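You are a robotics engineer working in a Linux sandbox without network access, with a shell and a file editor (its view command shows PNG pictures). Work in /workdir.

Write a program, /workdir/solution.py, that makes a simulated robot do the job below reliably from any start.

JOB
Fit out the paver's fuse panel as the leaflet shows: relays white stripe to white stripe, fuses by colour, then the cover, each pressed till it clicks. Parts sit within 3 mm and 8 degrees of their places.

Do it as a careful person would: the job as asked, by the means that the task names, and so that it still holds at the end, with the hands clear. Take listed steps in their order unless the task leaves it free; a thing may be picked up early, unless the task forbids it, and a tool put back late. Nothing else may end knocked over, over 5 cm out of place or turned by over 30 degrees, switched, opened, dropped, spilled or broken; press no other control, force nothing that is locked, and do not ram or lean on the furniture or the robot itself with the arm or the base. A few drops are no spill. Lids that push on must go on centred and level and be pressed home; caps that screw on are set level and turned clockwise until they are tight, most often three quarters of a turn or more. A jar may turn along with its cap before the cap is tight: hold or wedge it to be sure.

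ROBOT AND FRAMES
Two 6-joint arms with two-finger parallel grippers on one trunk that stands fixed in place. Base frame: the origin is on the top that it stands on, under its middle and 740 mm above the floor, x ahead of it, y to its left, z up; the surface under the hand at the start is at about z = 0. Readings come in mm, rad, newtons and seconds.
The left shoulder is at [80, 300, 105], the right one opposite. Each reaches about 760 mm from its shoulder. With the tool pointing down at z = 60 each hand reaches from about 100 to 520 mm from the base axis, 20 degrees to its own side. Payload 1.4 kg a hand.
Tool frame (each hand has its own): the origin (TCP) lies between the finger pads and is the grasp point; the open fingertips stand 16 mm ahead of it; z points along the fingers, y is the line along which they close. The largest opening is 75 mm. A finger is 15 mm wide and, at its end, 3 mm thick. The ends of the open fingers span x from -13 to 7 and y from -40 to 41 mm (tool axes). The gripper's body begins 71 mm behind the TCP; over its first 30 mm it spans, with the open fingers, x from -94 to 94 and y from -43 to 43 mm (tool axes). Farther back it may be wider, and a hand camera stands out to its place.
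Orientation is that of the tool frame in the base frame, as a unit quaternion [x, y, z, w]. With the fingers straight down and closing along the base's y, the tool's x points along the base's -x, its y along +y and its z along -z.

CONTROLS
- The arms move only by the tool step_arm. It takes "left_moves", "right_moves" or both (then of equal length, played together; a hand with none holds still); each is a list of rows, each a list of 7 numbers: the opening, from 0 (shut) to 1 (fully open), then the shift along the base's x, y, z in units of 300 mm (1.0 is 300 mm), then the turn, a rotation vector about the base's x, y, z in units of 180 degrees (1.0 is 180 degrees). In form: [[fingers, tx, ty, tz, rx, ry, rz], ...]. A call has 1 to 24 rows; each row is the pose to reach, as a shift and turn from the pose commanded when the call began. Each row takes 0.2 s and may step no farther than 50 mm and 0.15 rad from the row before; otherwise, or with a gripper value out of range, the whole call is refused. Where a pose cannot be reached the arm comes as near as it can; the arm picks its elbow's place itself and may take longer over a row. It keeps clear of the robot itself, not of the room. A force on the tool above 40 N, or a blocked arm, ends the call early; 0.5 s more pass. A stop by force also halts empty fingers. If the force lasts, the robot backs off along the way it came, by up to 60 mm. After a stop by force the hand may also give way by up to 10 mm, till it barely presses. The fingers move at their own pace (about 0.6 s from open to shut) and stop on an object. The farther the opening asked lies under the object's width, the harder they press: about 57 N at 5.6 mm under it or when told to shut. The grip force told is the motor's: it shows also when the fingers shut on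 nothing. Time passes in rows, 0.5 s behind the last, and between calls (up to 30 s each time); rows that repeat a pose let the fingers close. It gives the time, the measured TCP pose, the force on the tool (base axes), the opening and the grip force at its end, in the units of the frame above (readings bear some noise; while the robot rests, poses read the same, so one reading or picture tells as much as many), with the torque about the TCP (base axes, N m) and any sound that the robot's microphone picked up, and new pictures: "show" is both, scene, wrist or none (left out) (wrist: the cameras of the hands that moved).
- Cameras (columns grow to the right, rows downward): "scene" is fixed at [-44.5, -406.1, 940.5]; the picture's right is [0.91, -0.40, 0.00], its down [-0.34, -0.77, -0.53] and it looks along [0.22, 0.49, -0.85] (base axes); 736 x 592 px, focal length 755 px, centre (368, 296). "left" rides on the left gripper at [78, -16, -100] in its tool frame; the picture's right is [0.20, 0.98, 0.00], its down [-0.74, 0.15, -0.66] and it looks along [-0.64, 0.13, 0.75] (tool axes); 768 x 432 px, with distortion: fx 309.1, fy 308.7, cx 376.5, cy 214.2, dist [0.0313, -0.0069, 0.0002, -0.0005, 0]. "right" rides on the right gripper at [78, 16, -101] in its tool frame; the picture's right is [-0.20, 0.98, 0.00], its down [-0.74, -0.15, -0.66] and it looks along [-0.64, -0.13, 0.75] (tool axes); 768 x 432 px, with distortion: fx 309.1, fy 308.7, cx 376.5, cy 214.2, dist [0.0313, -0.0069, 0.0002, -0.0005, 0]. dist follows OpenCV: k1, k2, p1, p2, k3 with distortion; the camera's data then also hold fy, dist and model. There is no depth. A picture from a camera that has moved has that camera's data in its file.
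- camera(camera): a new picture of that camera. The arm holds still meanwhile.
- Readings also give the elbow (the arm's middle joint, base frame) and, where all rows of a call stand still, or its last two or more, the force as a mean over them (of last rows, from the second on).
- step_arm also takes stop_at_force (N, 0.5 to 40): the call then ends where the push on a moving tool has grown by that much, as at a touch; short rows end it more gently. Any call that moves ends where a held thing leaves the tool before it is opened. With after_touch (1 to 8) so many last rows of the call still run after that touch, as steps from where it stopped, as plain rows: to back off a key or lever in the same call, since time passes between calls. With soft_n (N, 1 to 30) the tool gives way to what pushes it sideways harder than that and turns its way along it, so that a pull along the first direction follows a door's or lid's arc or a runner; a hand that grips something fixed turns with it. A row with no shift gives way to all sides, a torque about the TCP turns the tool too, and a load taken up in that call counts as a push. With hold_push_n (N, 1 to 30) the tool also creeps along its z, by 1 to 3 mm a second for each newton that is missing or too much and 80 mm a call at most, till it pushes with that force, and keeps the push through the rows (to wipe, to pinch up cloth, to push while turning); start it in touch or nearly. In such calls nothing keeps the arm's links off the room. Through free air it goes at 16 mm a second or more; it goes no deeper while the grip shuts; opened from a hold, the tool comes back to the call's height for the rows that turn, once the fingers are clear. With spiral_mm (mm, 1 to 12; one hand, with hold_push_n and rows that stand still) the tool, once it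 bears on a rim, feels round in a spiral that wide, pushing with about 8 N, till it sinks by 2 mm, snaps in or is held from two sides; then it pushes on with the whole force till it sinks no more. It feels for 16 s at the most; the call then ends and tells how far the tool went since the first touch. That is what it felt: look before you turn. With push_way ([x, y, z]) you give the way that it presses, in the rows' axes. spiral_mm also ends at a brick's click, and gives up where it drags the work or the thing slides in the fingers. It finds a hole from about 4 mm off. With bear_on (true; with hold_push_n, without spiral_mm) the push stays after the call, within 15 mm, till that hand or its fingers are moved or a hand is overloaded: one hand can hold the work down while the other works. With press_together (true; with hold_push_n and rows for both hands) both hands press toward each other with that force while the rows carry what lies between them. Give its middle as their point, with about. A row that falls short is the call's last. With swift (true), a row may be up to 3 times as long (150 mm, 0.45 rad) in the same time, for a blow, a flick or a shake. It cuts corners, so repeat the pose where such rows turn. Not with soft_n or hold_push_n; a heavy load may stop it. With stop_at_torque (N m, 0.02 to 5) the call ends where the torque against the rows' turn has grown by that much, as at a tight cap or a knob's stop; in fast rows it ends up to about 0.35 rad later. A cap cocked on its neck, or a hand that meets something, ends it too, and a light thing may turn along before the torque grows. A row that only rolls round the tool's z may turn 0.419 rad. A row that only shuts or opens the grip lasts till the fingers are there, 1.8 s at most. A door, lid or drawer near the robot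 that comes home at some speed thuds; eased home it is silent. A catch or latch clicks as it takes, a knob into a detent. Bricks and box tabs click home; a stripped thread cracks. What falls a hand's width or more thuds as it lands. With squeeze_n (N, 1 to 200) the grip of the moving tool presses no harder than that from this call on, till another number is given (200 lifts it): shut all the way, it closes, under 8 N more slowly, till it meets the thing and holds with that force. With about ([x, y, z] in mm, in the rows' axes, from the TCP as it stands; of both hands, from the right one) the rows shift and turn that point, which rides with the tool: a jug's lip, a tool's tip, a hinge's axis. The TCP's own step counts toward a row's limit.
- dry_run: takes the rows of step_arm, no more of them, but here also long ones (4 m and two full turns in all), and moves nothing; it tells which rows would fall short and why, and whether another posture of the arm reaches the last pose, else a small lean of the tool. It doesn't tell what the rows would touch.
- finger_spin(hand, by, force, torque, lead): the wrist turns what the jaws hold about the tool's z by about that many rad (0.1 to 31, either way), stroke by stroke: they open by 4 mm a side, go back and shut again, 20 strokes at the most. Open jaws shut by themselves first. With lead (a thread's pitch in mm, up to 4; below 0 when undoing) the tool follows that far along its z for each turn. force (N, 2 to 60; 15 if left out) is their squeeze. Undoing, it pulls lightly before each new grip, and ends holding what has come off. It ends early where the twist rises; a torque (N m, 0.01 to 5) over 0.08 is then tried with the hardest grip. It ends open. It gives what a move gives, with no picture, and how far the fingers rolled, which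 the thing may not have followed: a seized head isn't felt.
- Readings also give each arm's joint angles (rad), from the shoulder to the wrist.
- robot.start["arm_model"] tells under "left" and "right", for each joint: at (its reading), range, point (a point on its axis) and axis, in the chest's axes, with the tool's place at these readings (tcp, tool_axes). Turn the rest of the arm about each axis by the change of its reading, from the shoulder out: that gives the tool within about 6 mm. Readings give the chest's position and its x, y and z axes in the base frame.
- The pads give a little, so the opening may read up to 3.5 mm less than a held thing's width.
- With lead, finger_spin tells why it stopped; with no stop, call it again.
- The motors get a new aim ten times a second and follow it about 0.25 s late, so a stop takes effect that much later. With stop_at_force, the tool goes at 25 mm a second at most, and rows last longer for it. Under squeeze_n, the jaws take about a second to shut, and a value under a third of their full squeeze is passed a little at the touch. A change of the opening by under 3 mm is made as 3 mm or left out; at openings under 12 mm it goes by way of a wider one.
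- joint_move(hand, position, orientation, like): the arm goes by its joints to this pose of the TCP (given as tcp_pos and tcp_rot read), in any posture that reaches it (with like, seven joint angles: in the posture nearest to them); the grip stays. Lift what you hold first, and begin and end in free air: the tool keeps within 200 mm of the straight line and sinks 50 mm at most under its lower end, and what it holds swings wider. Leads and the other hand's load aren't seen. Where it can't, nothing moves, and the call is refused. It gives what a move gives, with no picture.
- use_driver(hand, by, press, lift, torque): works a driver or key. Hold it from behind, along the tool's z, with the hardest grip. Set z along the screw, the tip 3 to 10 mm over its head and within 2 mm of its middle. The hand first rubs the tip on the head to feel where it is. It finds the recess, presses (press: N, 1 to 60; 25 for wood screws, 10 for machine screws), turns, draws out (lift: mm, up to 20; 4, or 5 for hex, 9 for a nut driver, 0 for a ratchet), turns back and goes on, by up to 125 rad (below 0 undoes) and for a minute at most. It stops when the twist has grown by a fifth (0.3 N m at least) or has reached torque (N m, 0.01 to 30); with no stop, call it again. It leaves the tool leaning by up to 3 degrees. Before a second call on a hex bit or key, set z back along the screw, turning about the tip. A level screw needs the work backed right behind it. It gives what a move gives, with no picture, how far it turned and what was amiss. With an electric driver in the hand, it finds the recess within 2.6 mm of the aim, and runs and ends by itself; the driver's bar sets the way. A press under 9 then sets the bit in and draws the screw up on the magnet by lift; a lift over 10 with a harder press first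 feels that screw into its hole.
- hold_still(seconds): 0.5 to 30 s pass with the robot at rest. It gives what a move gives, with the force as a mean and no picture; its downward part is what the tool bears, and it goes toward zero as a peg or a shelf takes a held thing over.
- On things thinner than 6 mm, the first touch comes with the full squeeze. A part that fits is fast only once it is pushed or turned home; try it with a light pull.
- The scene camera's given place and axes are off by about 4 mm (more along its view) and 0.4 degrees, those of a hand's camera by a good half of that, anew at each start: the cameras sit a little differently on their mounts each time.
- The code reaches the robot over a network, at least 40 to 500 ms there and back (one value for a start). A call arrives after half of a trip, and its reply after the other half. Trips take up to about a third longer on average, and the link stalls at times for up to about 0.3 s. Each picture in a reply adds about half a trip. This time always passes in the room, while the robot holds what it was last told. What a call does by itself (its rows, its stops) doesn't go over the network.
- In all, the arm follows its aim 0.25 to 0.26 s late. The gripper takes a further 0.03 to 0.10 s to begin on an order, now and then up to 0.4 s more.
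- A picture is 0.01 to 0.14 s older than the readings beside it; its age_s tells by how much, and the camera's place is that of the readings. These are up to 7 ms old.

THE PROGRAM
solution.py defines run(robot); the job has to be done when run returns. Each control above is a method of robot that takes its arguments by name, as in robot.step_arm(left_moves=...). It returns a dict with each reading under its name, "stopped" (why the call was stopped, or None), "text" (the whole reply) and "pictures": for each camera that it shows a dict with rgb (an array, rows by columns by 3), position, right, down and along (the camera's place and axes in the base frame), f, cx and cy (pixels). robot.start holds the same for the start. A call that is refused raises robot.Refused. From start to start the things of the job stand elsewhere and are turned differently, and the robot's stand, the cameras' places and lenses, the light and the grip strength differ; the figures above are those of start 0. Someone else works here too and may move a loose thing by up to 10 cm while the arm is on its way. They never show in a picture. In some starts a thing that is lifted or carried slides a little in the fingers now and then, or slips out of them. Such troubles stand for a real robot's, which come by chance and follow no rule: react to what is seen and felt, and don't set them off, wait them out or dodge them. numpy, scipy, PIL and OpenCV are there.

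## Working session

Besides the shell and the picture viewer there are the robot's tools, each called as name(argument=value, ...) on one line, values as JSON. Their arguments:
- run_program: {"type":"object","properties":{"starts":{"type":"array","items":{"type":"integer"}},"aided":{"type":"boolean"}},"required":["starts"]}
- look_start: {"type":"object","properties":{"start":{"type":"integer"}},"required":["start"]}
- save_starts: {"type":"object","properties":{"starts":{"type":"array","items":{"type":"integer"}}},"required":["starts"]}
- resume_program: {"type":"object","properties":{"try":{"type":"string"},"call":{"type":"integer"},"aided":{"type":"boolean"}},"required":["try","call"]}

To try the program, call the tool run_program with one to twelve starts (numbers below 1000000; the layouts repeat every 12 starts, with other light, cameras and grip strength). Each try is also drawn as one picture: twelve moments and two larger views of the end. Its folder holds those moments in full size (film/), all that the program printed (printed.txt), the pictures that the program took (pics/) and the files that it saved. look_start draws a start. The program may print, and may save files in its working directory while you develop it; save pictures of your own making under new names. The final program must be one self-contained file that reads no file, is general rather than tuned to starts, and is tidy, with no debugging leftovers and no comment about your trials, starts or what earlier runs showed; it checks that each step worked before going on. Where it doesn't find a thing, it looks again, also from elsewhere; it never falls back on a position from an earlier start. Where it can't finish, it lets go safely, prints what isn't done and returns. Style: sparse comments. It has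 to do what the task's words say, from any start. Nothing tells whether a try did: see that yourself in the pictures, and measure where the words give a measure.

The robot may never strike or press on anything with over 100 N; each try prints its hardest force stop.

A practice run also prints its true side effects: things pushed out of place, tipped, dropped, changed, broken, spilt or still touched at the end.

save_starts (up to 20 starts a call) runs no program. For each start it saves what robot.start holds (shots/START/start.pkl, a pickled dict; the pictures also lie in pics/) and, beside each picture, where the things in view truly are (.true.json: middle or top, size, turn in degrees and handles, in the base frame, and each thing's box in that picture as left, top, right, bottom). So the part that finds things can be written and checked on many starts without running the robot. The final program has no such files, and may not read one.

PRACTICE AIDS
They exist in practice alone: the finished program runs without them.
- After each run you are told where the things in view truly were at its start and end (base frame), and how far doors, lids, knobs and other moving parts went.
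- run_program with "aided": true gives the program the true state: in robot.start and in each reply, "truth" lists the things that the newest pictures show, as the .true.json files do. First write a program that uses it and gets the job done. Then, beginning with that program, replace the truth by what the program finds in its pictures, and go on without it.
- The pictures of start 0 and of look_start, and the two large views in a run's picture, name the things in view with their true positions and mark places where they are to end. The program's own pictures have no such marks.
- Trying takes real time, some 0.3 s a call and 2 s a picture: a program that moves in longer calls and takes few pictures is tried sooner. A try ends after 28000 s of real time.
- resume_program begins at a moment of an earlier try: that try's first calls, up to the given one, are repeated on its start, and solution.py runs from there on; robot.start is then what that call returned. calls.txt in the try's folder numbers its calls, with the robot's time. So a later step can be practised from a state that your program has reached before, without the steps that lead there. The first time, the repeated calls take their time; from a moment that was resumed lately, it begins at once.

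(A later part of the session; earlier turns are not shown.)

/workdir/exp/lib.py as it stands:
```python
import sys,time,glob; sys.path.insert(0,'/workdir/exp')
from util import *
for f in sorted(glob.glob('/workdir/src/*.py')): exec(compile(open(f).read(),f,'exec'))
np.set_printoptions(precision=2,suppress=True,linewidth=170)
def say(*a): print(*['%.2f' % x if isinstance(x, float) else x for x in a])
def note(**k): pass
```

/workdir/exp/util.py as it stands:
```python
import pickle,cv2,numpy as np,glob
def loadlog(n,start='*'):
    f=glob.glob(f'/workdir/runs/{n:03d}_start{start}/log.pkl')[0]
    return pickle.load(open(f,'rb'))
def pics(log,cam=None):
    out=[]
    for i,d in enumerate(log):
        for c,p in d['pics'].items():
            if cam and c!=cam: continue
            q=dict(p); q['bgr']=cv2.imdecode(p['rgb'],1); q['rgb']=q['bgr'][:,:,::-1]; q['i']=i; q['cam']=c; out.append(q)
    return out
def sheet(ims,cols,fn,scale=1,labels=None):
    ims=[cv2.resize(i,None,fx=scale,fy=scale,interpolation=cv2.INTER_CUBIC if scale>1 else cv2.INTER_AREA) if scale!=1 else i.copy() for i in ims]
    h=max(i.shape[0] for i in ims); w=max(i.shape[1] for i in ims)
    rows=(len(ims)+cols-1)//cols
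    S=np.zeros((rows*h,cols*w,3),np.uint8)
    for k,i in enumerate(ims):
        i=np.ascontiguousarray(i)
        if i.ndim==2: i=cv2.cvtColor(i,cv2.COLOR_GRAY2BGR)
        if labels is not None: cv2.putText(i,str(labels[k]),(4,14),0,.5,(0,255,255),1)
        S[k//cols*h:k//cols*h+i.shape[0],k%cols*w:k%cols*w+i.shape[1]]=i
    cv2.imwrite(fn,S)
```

View /workdir/v/a.png

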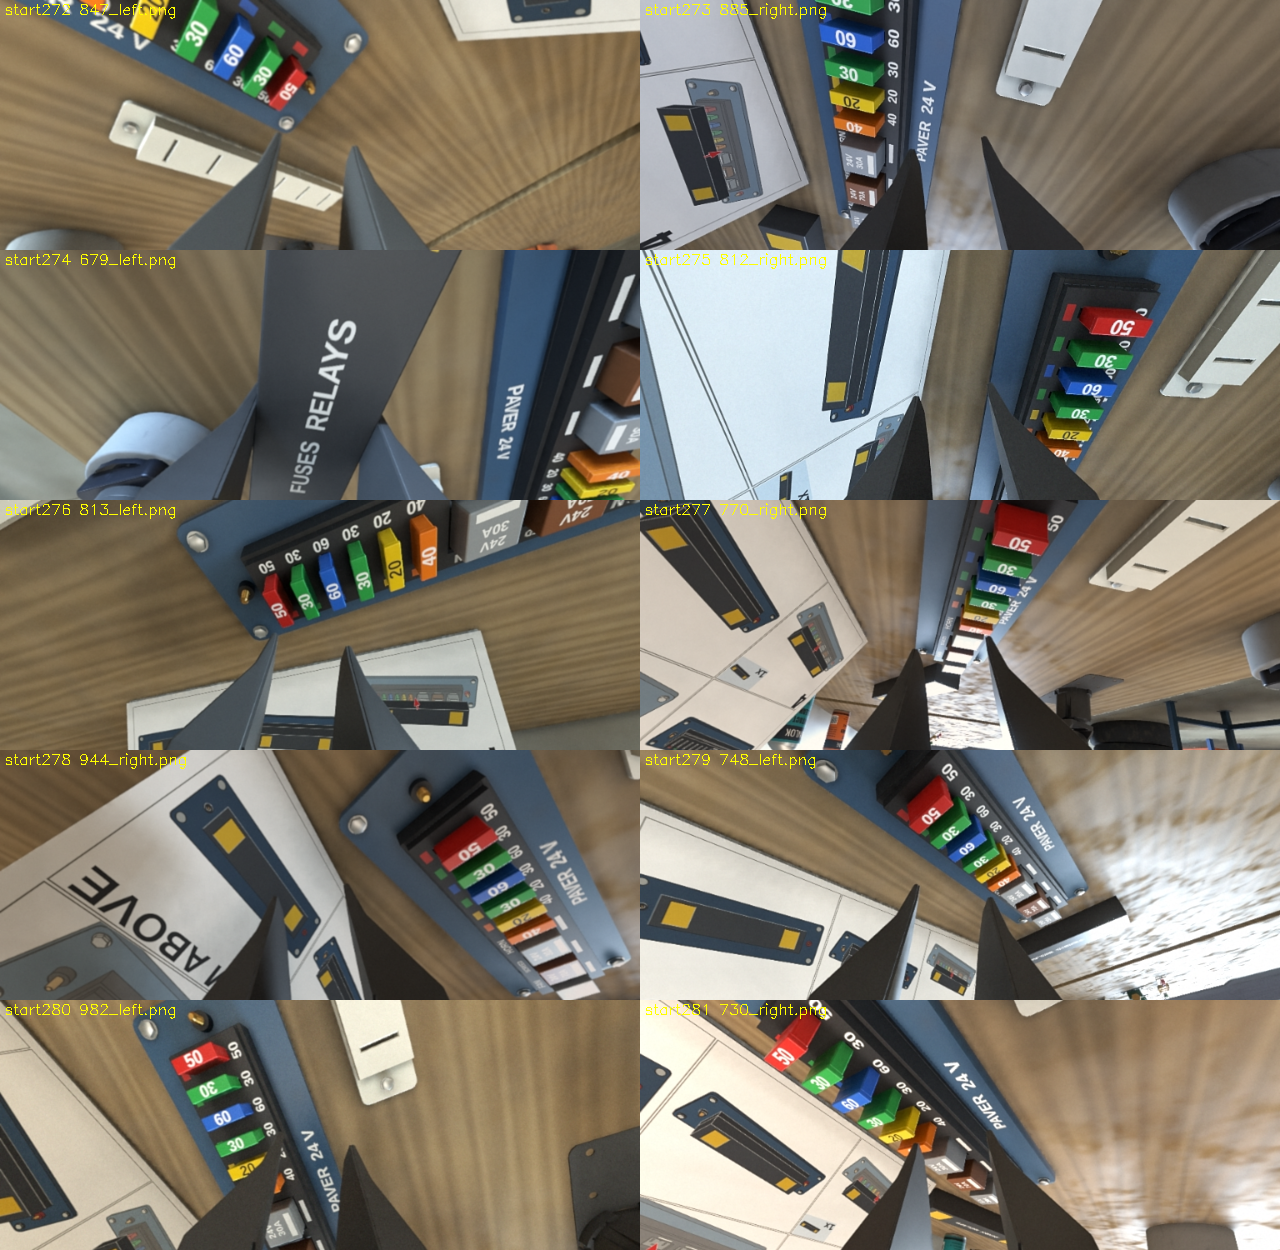

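View /workdir/runs/038_start280/film.png

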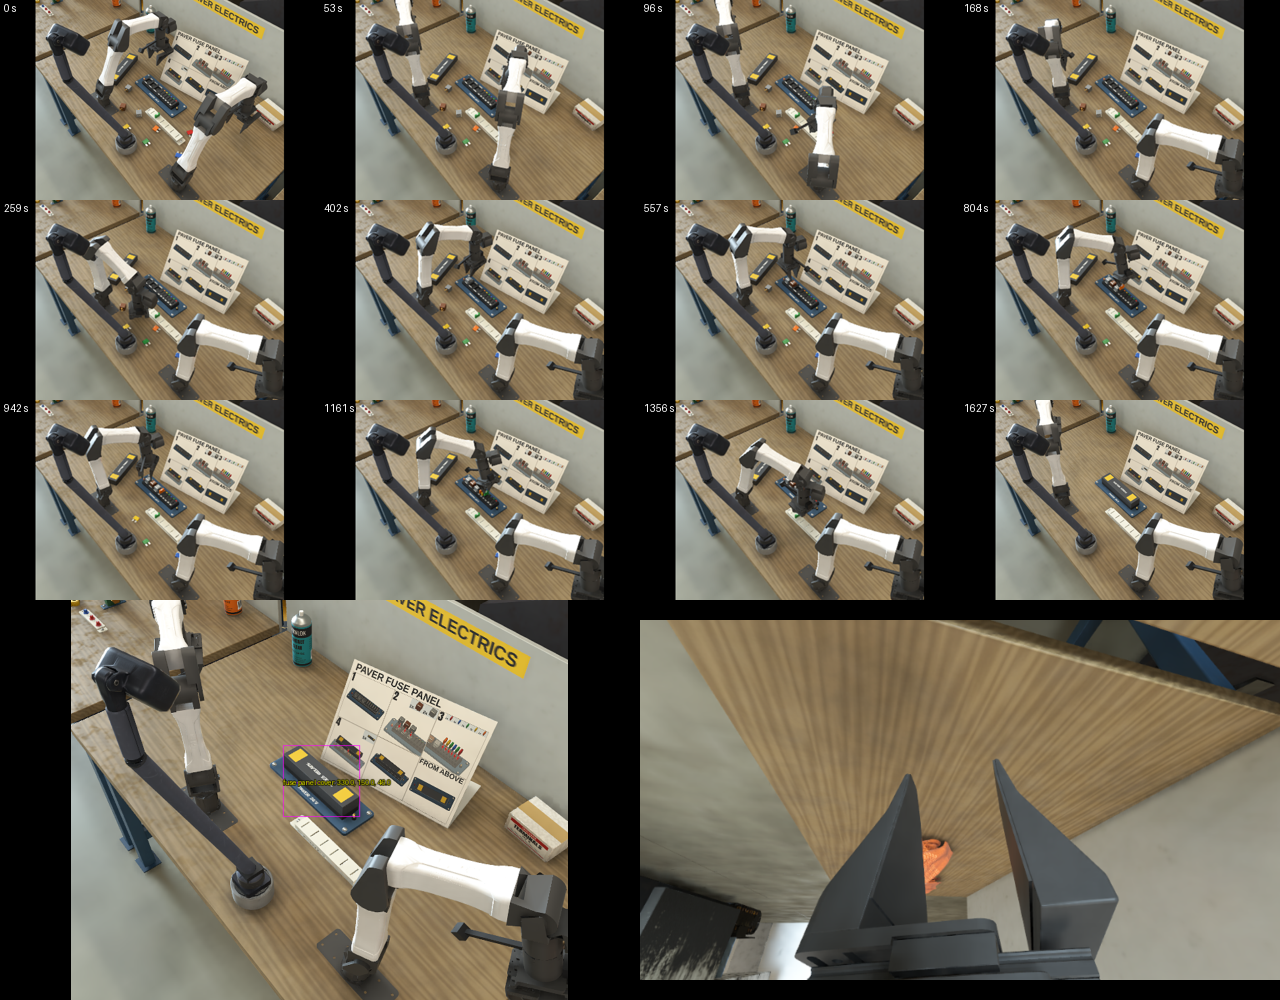

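```bash
cd /workdir; export OMP_NUM_THREADS=1 OPENBLAS_NUM_THREADS=1; cat > exp/lov3.py <<'E'
import sys,glob,json,cv2,numpy as np
exec(open('/workdir/exp/lib.py').read())
n=int(sys.argv[1]); ims=[];lab=[];ends=[];el=[]
for d in sorted(glob.glob(f'runs/{n:03d}_start*')):
    fs=sorted(glob.glob(d+'/pics/*.png'),key=lambda f:int(f.split('/')[-1].split('_')[0]))[-24:]
    rows=[]
    for f in fs:
        im=cv2.imread(f); hsv=cv2.cvtColor(cv2.GaussianBlur(im,(0,0),1),cv2.COLOR_BGR2HSV).astype(float); h,s,v=hsv[...,0]*2,hsv[...,1]/255,hsv[...,2]
        red=((np.abs((h-357+180)%360-180)<12)&(s>.55)&(v>60))
        rows.append((red[120:200,340:430].sum()>500,f,im))
    last=max([k for k,r in enumerate(rows) if r[0]]+[-1])
    for r in rows[last+1:last+3]:
        ims.append(cv2.resize(r[2][:280,84:684],(480,224))); lab.append(d[-3:]+' '+r[1].split('/')[-1])
    film=cv2.imread(d+'/film.png'); ends.append(film[600:1000,70:570]); el.append(d[-8:])
sheet(ims,4,'v/b.png',1,lab); sheet(ends,4,'v/c.png',1,el)
E
python exp/lov3.py 38; grep -n -i -E "stop|force" runs/038_start272/calls.txt | grep -v "stop_at" | head; head -5 runs/038_start272/calls.txt | cut -c1-250
```

```text
1 0.8 s joint_move
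2 1.6 s joint_move
3 3.4 s step_arm
4 5.1 s step_arm
5 5.5 s dry_run
```

View /workdir/v/b.png

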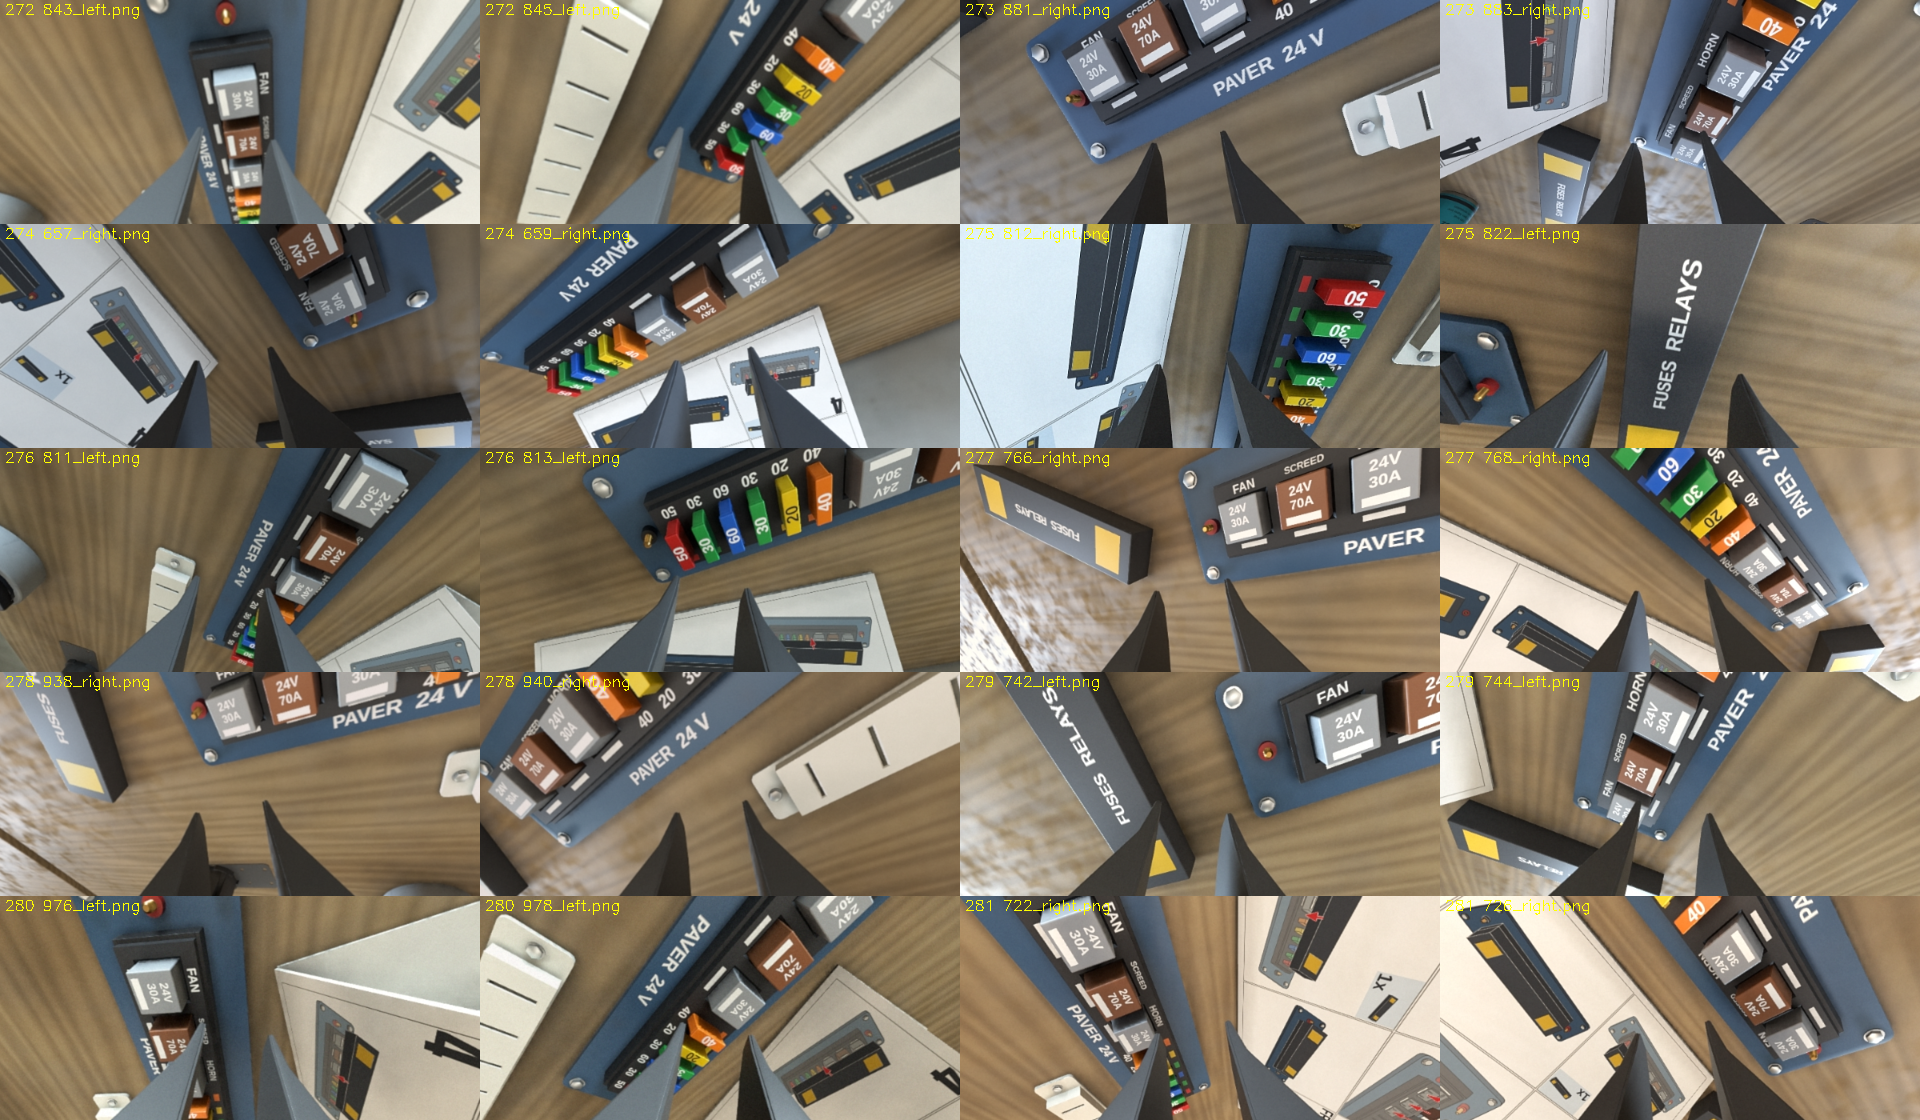

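View /workdir/v/c.png

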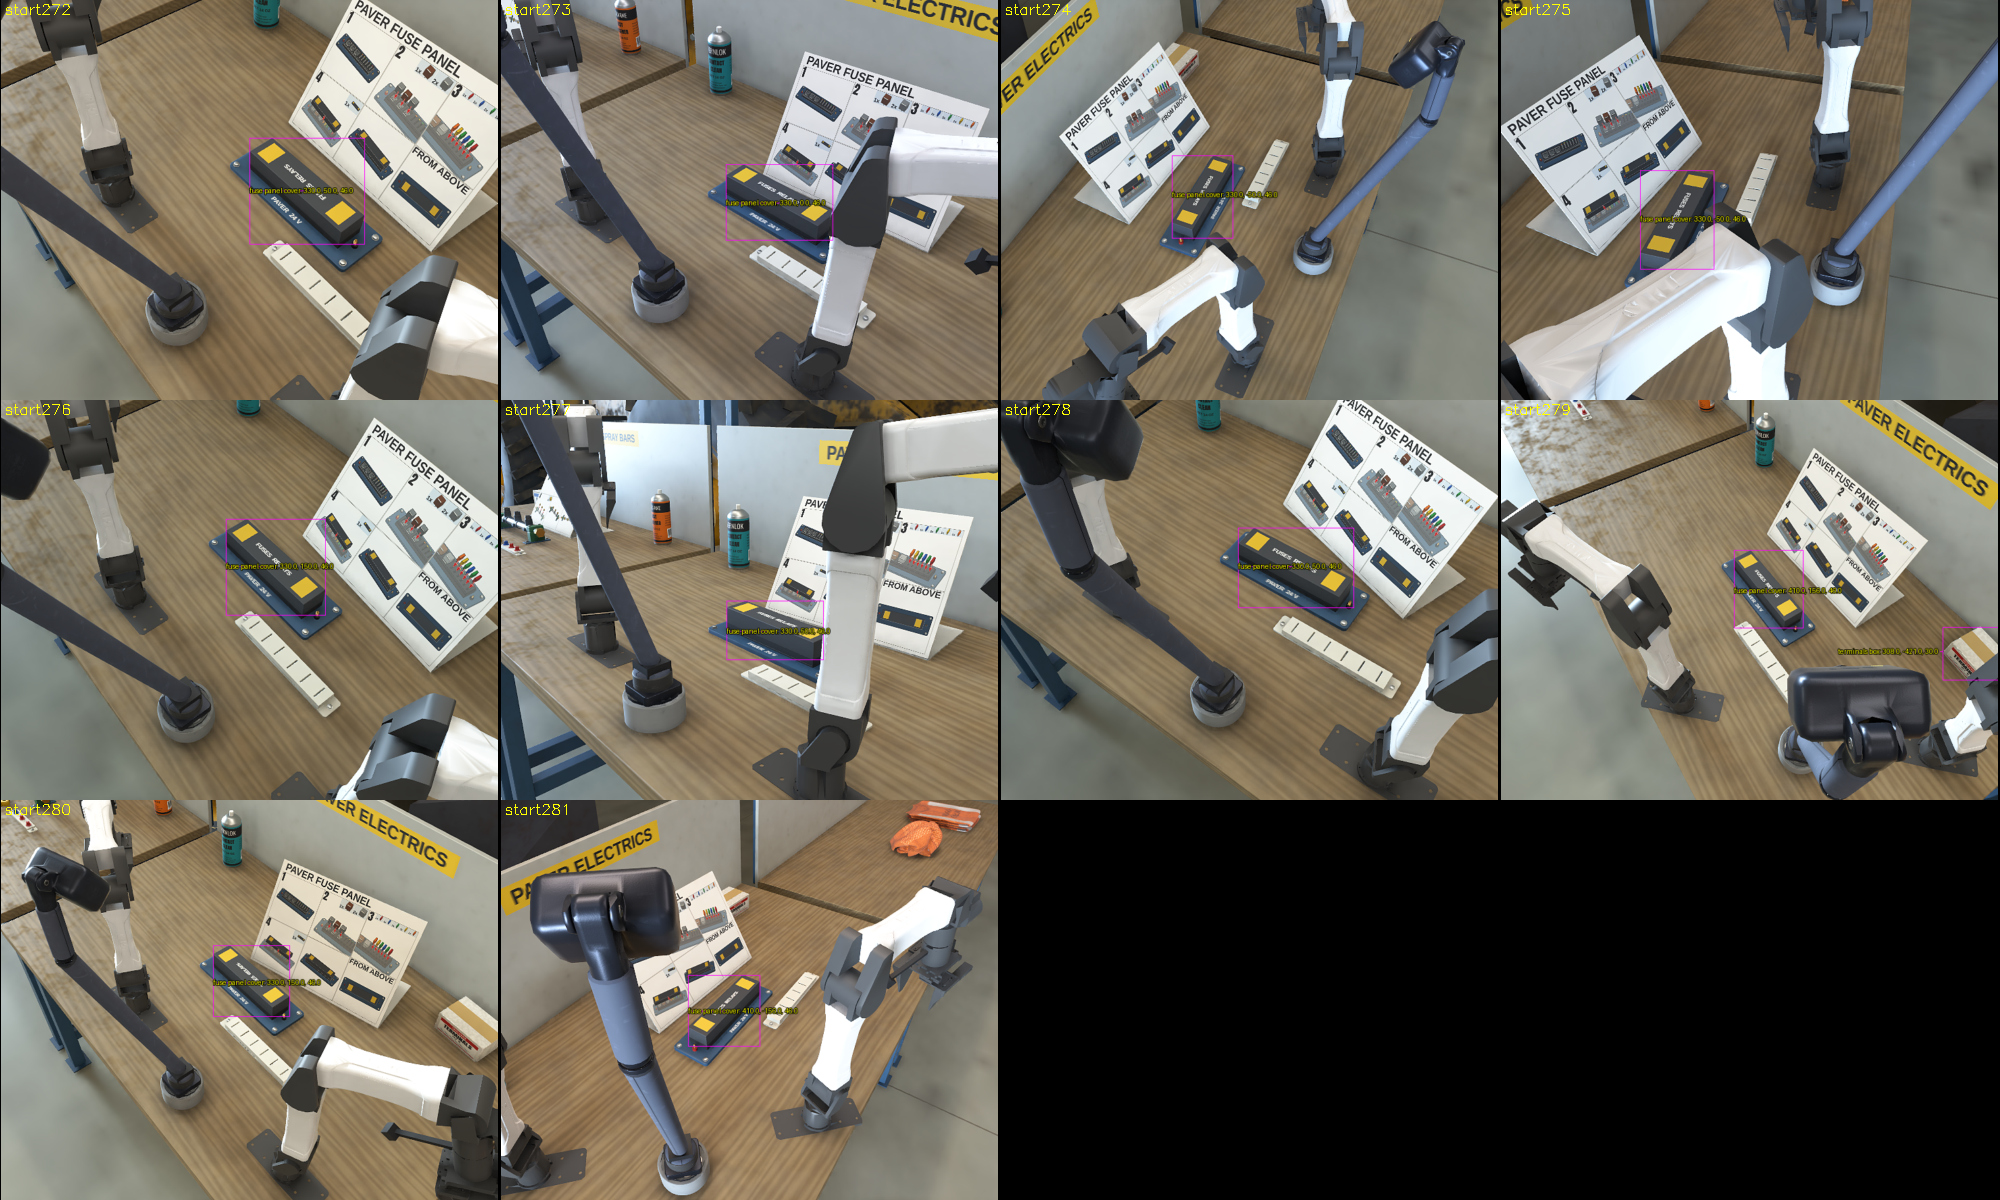

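```bash
cd /workdir; cmp solution.py runs/038_start272/solution.py && echo "identical to the tested file"; grep -n -E "\bsay\(|\bnote\(|open\(|pickle|truth|audit|imwrite|np\.save|np\.load|TODO" solution.py; echo "--- imports/prints"; grep -n -E "^import|^from|print\(" solution.py; echo "--- comments"; grep -n -E "^\s*#" solution.py | grep -v -- "-----" | cut -c1-150; head -12 solution.py
```

```text
identical to the tested file
--- imports/prints
2:import collections
3:import contextlib
4:import copy
5:import functools
6:import itertools
7:import math
8:import operator
10:import cv2
11:import numpy as np
12:from scipy.spatial.transform import Rotation
2151:                print(f'{part.name}: {trouble}')
2179:                print(f'{part.name}: it is not in its place')
2209:        print(trouble)
2214:    print('Not fitted: ' + ', '.join(missing) if missing else 'The panel is fitted out.')
--- comments
171:# Panel frame: on the table under the block's middle, x towards the colour tags, y towards the relays.
180:# Printed marks: middle, half sizes and inked area. Tags, numbers, stripes, names, plate lettering.
347:# Joint angles are in degrees. Poses are true poses in the panel's frame unless they are called read.
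356:# What sets the true arm apart from its readings: joint zeros, sag, base and camera mount.
977:# A part's frame: the middle of its head, z up when it is fitted, x across the panel.
1537:# A part goes to its place through grips; between two grips it is set down where the next one is easy.
1837:            # No grip leads on from here, but any of them will bring it into the open.
1859:# Heights over its seat at which a part meets the panel, and under which it has entered.
1893:            # It may have pushed another part aside and lie in its place.
2084:            # Where the part met the panel tells its distance from the camera better than a picture does.
"""Fit out the paver's fuse panel: relays, fuses, cover."""
import collections
import contextlib
import copy
import functools
import itertools
import math
import operator

import cv2
import numpy as np
from scipy.spatial.transform import Rotation
```

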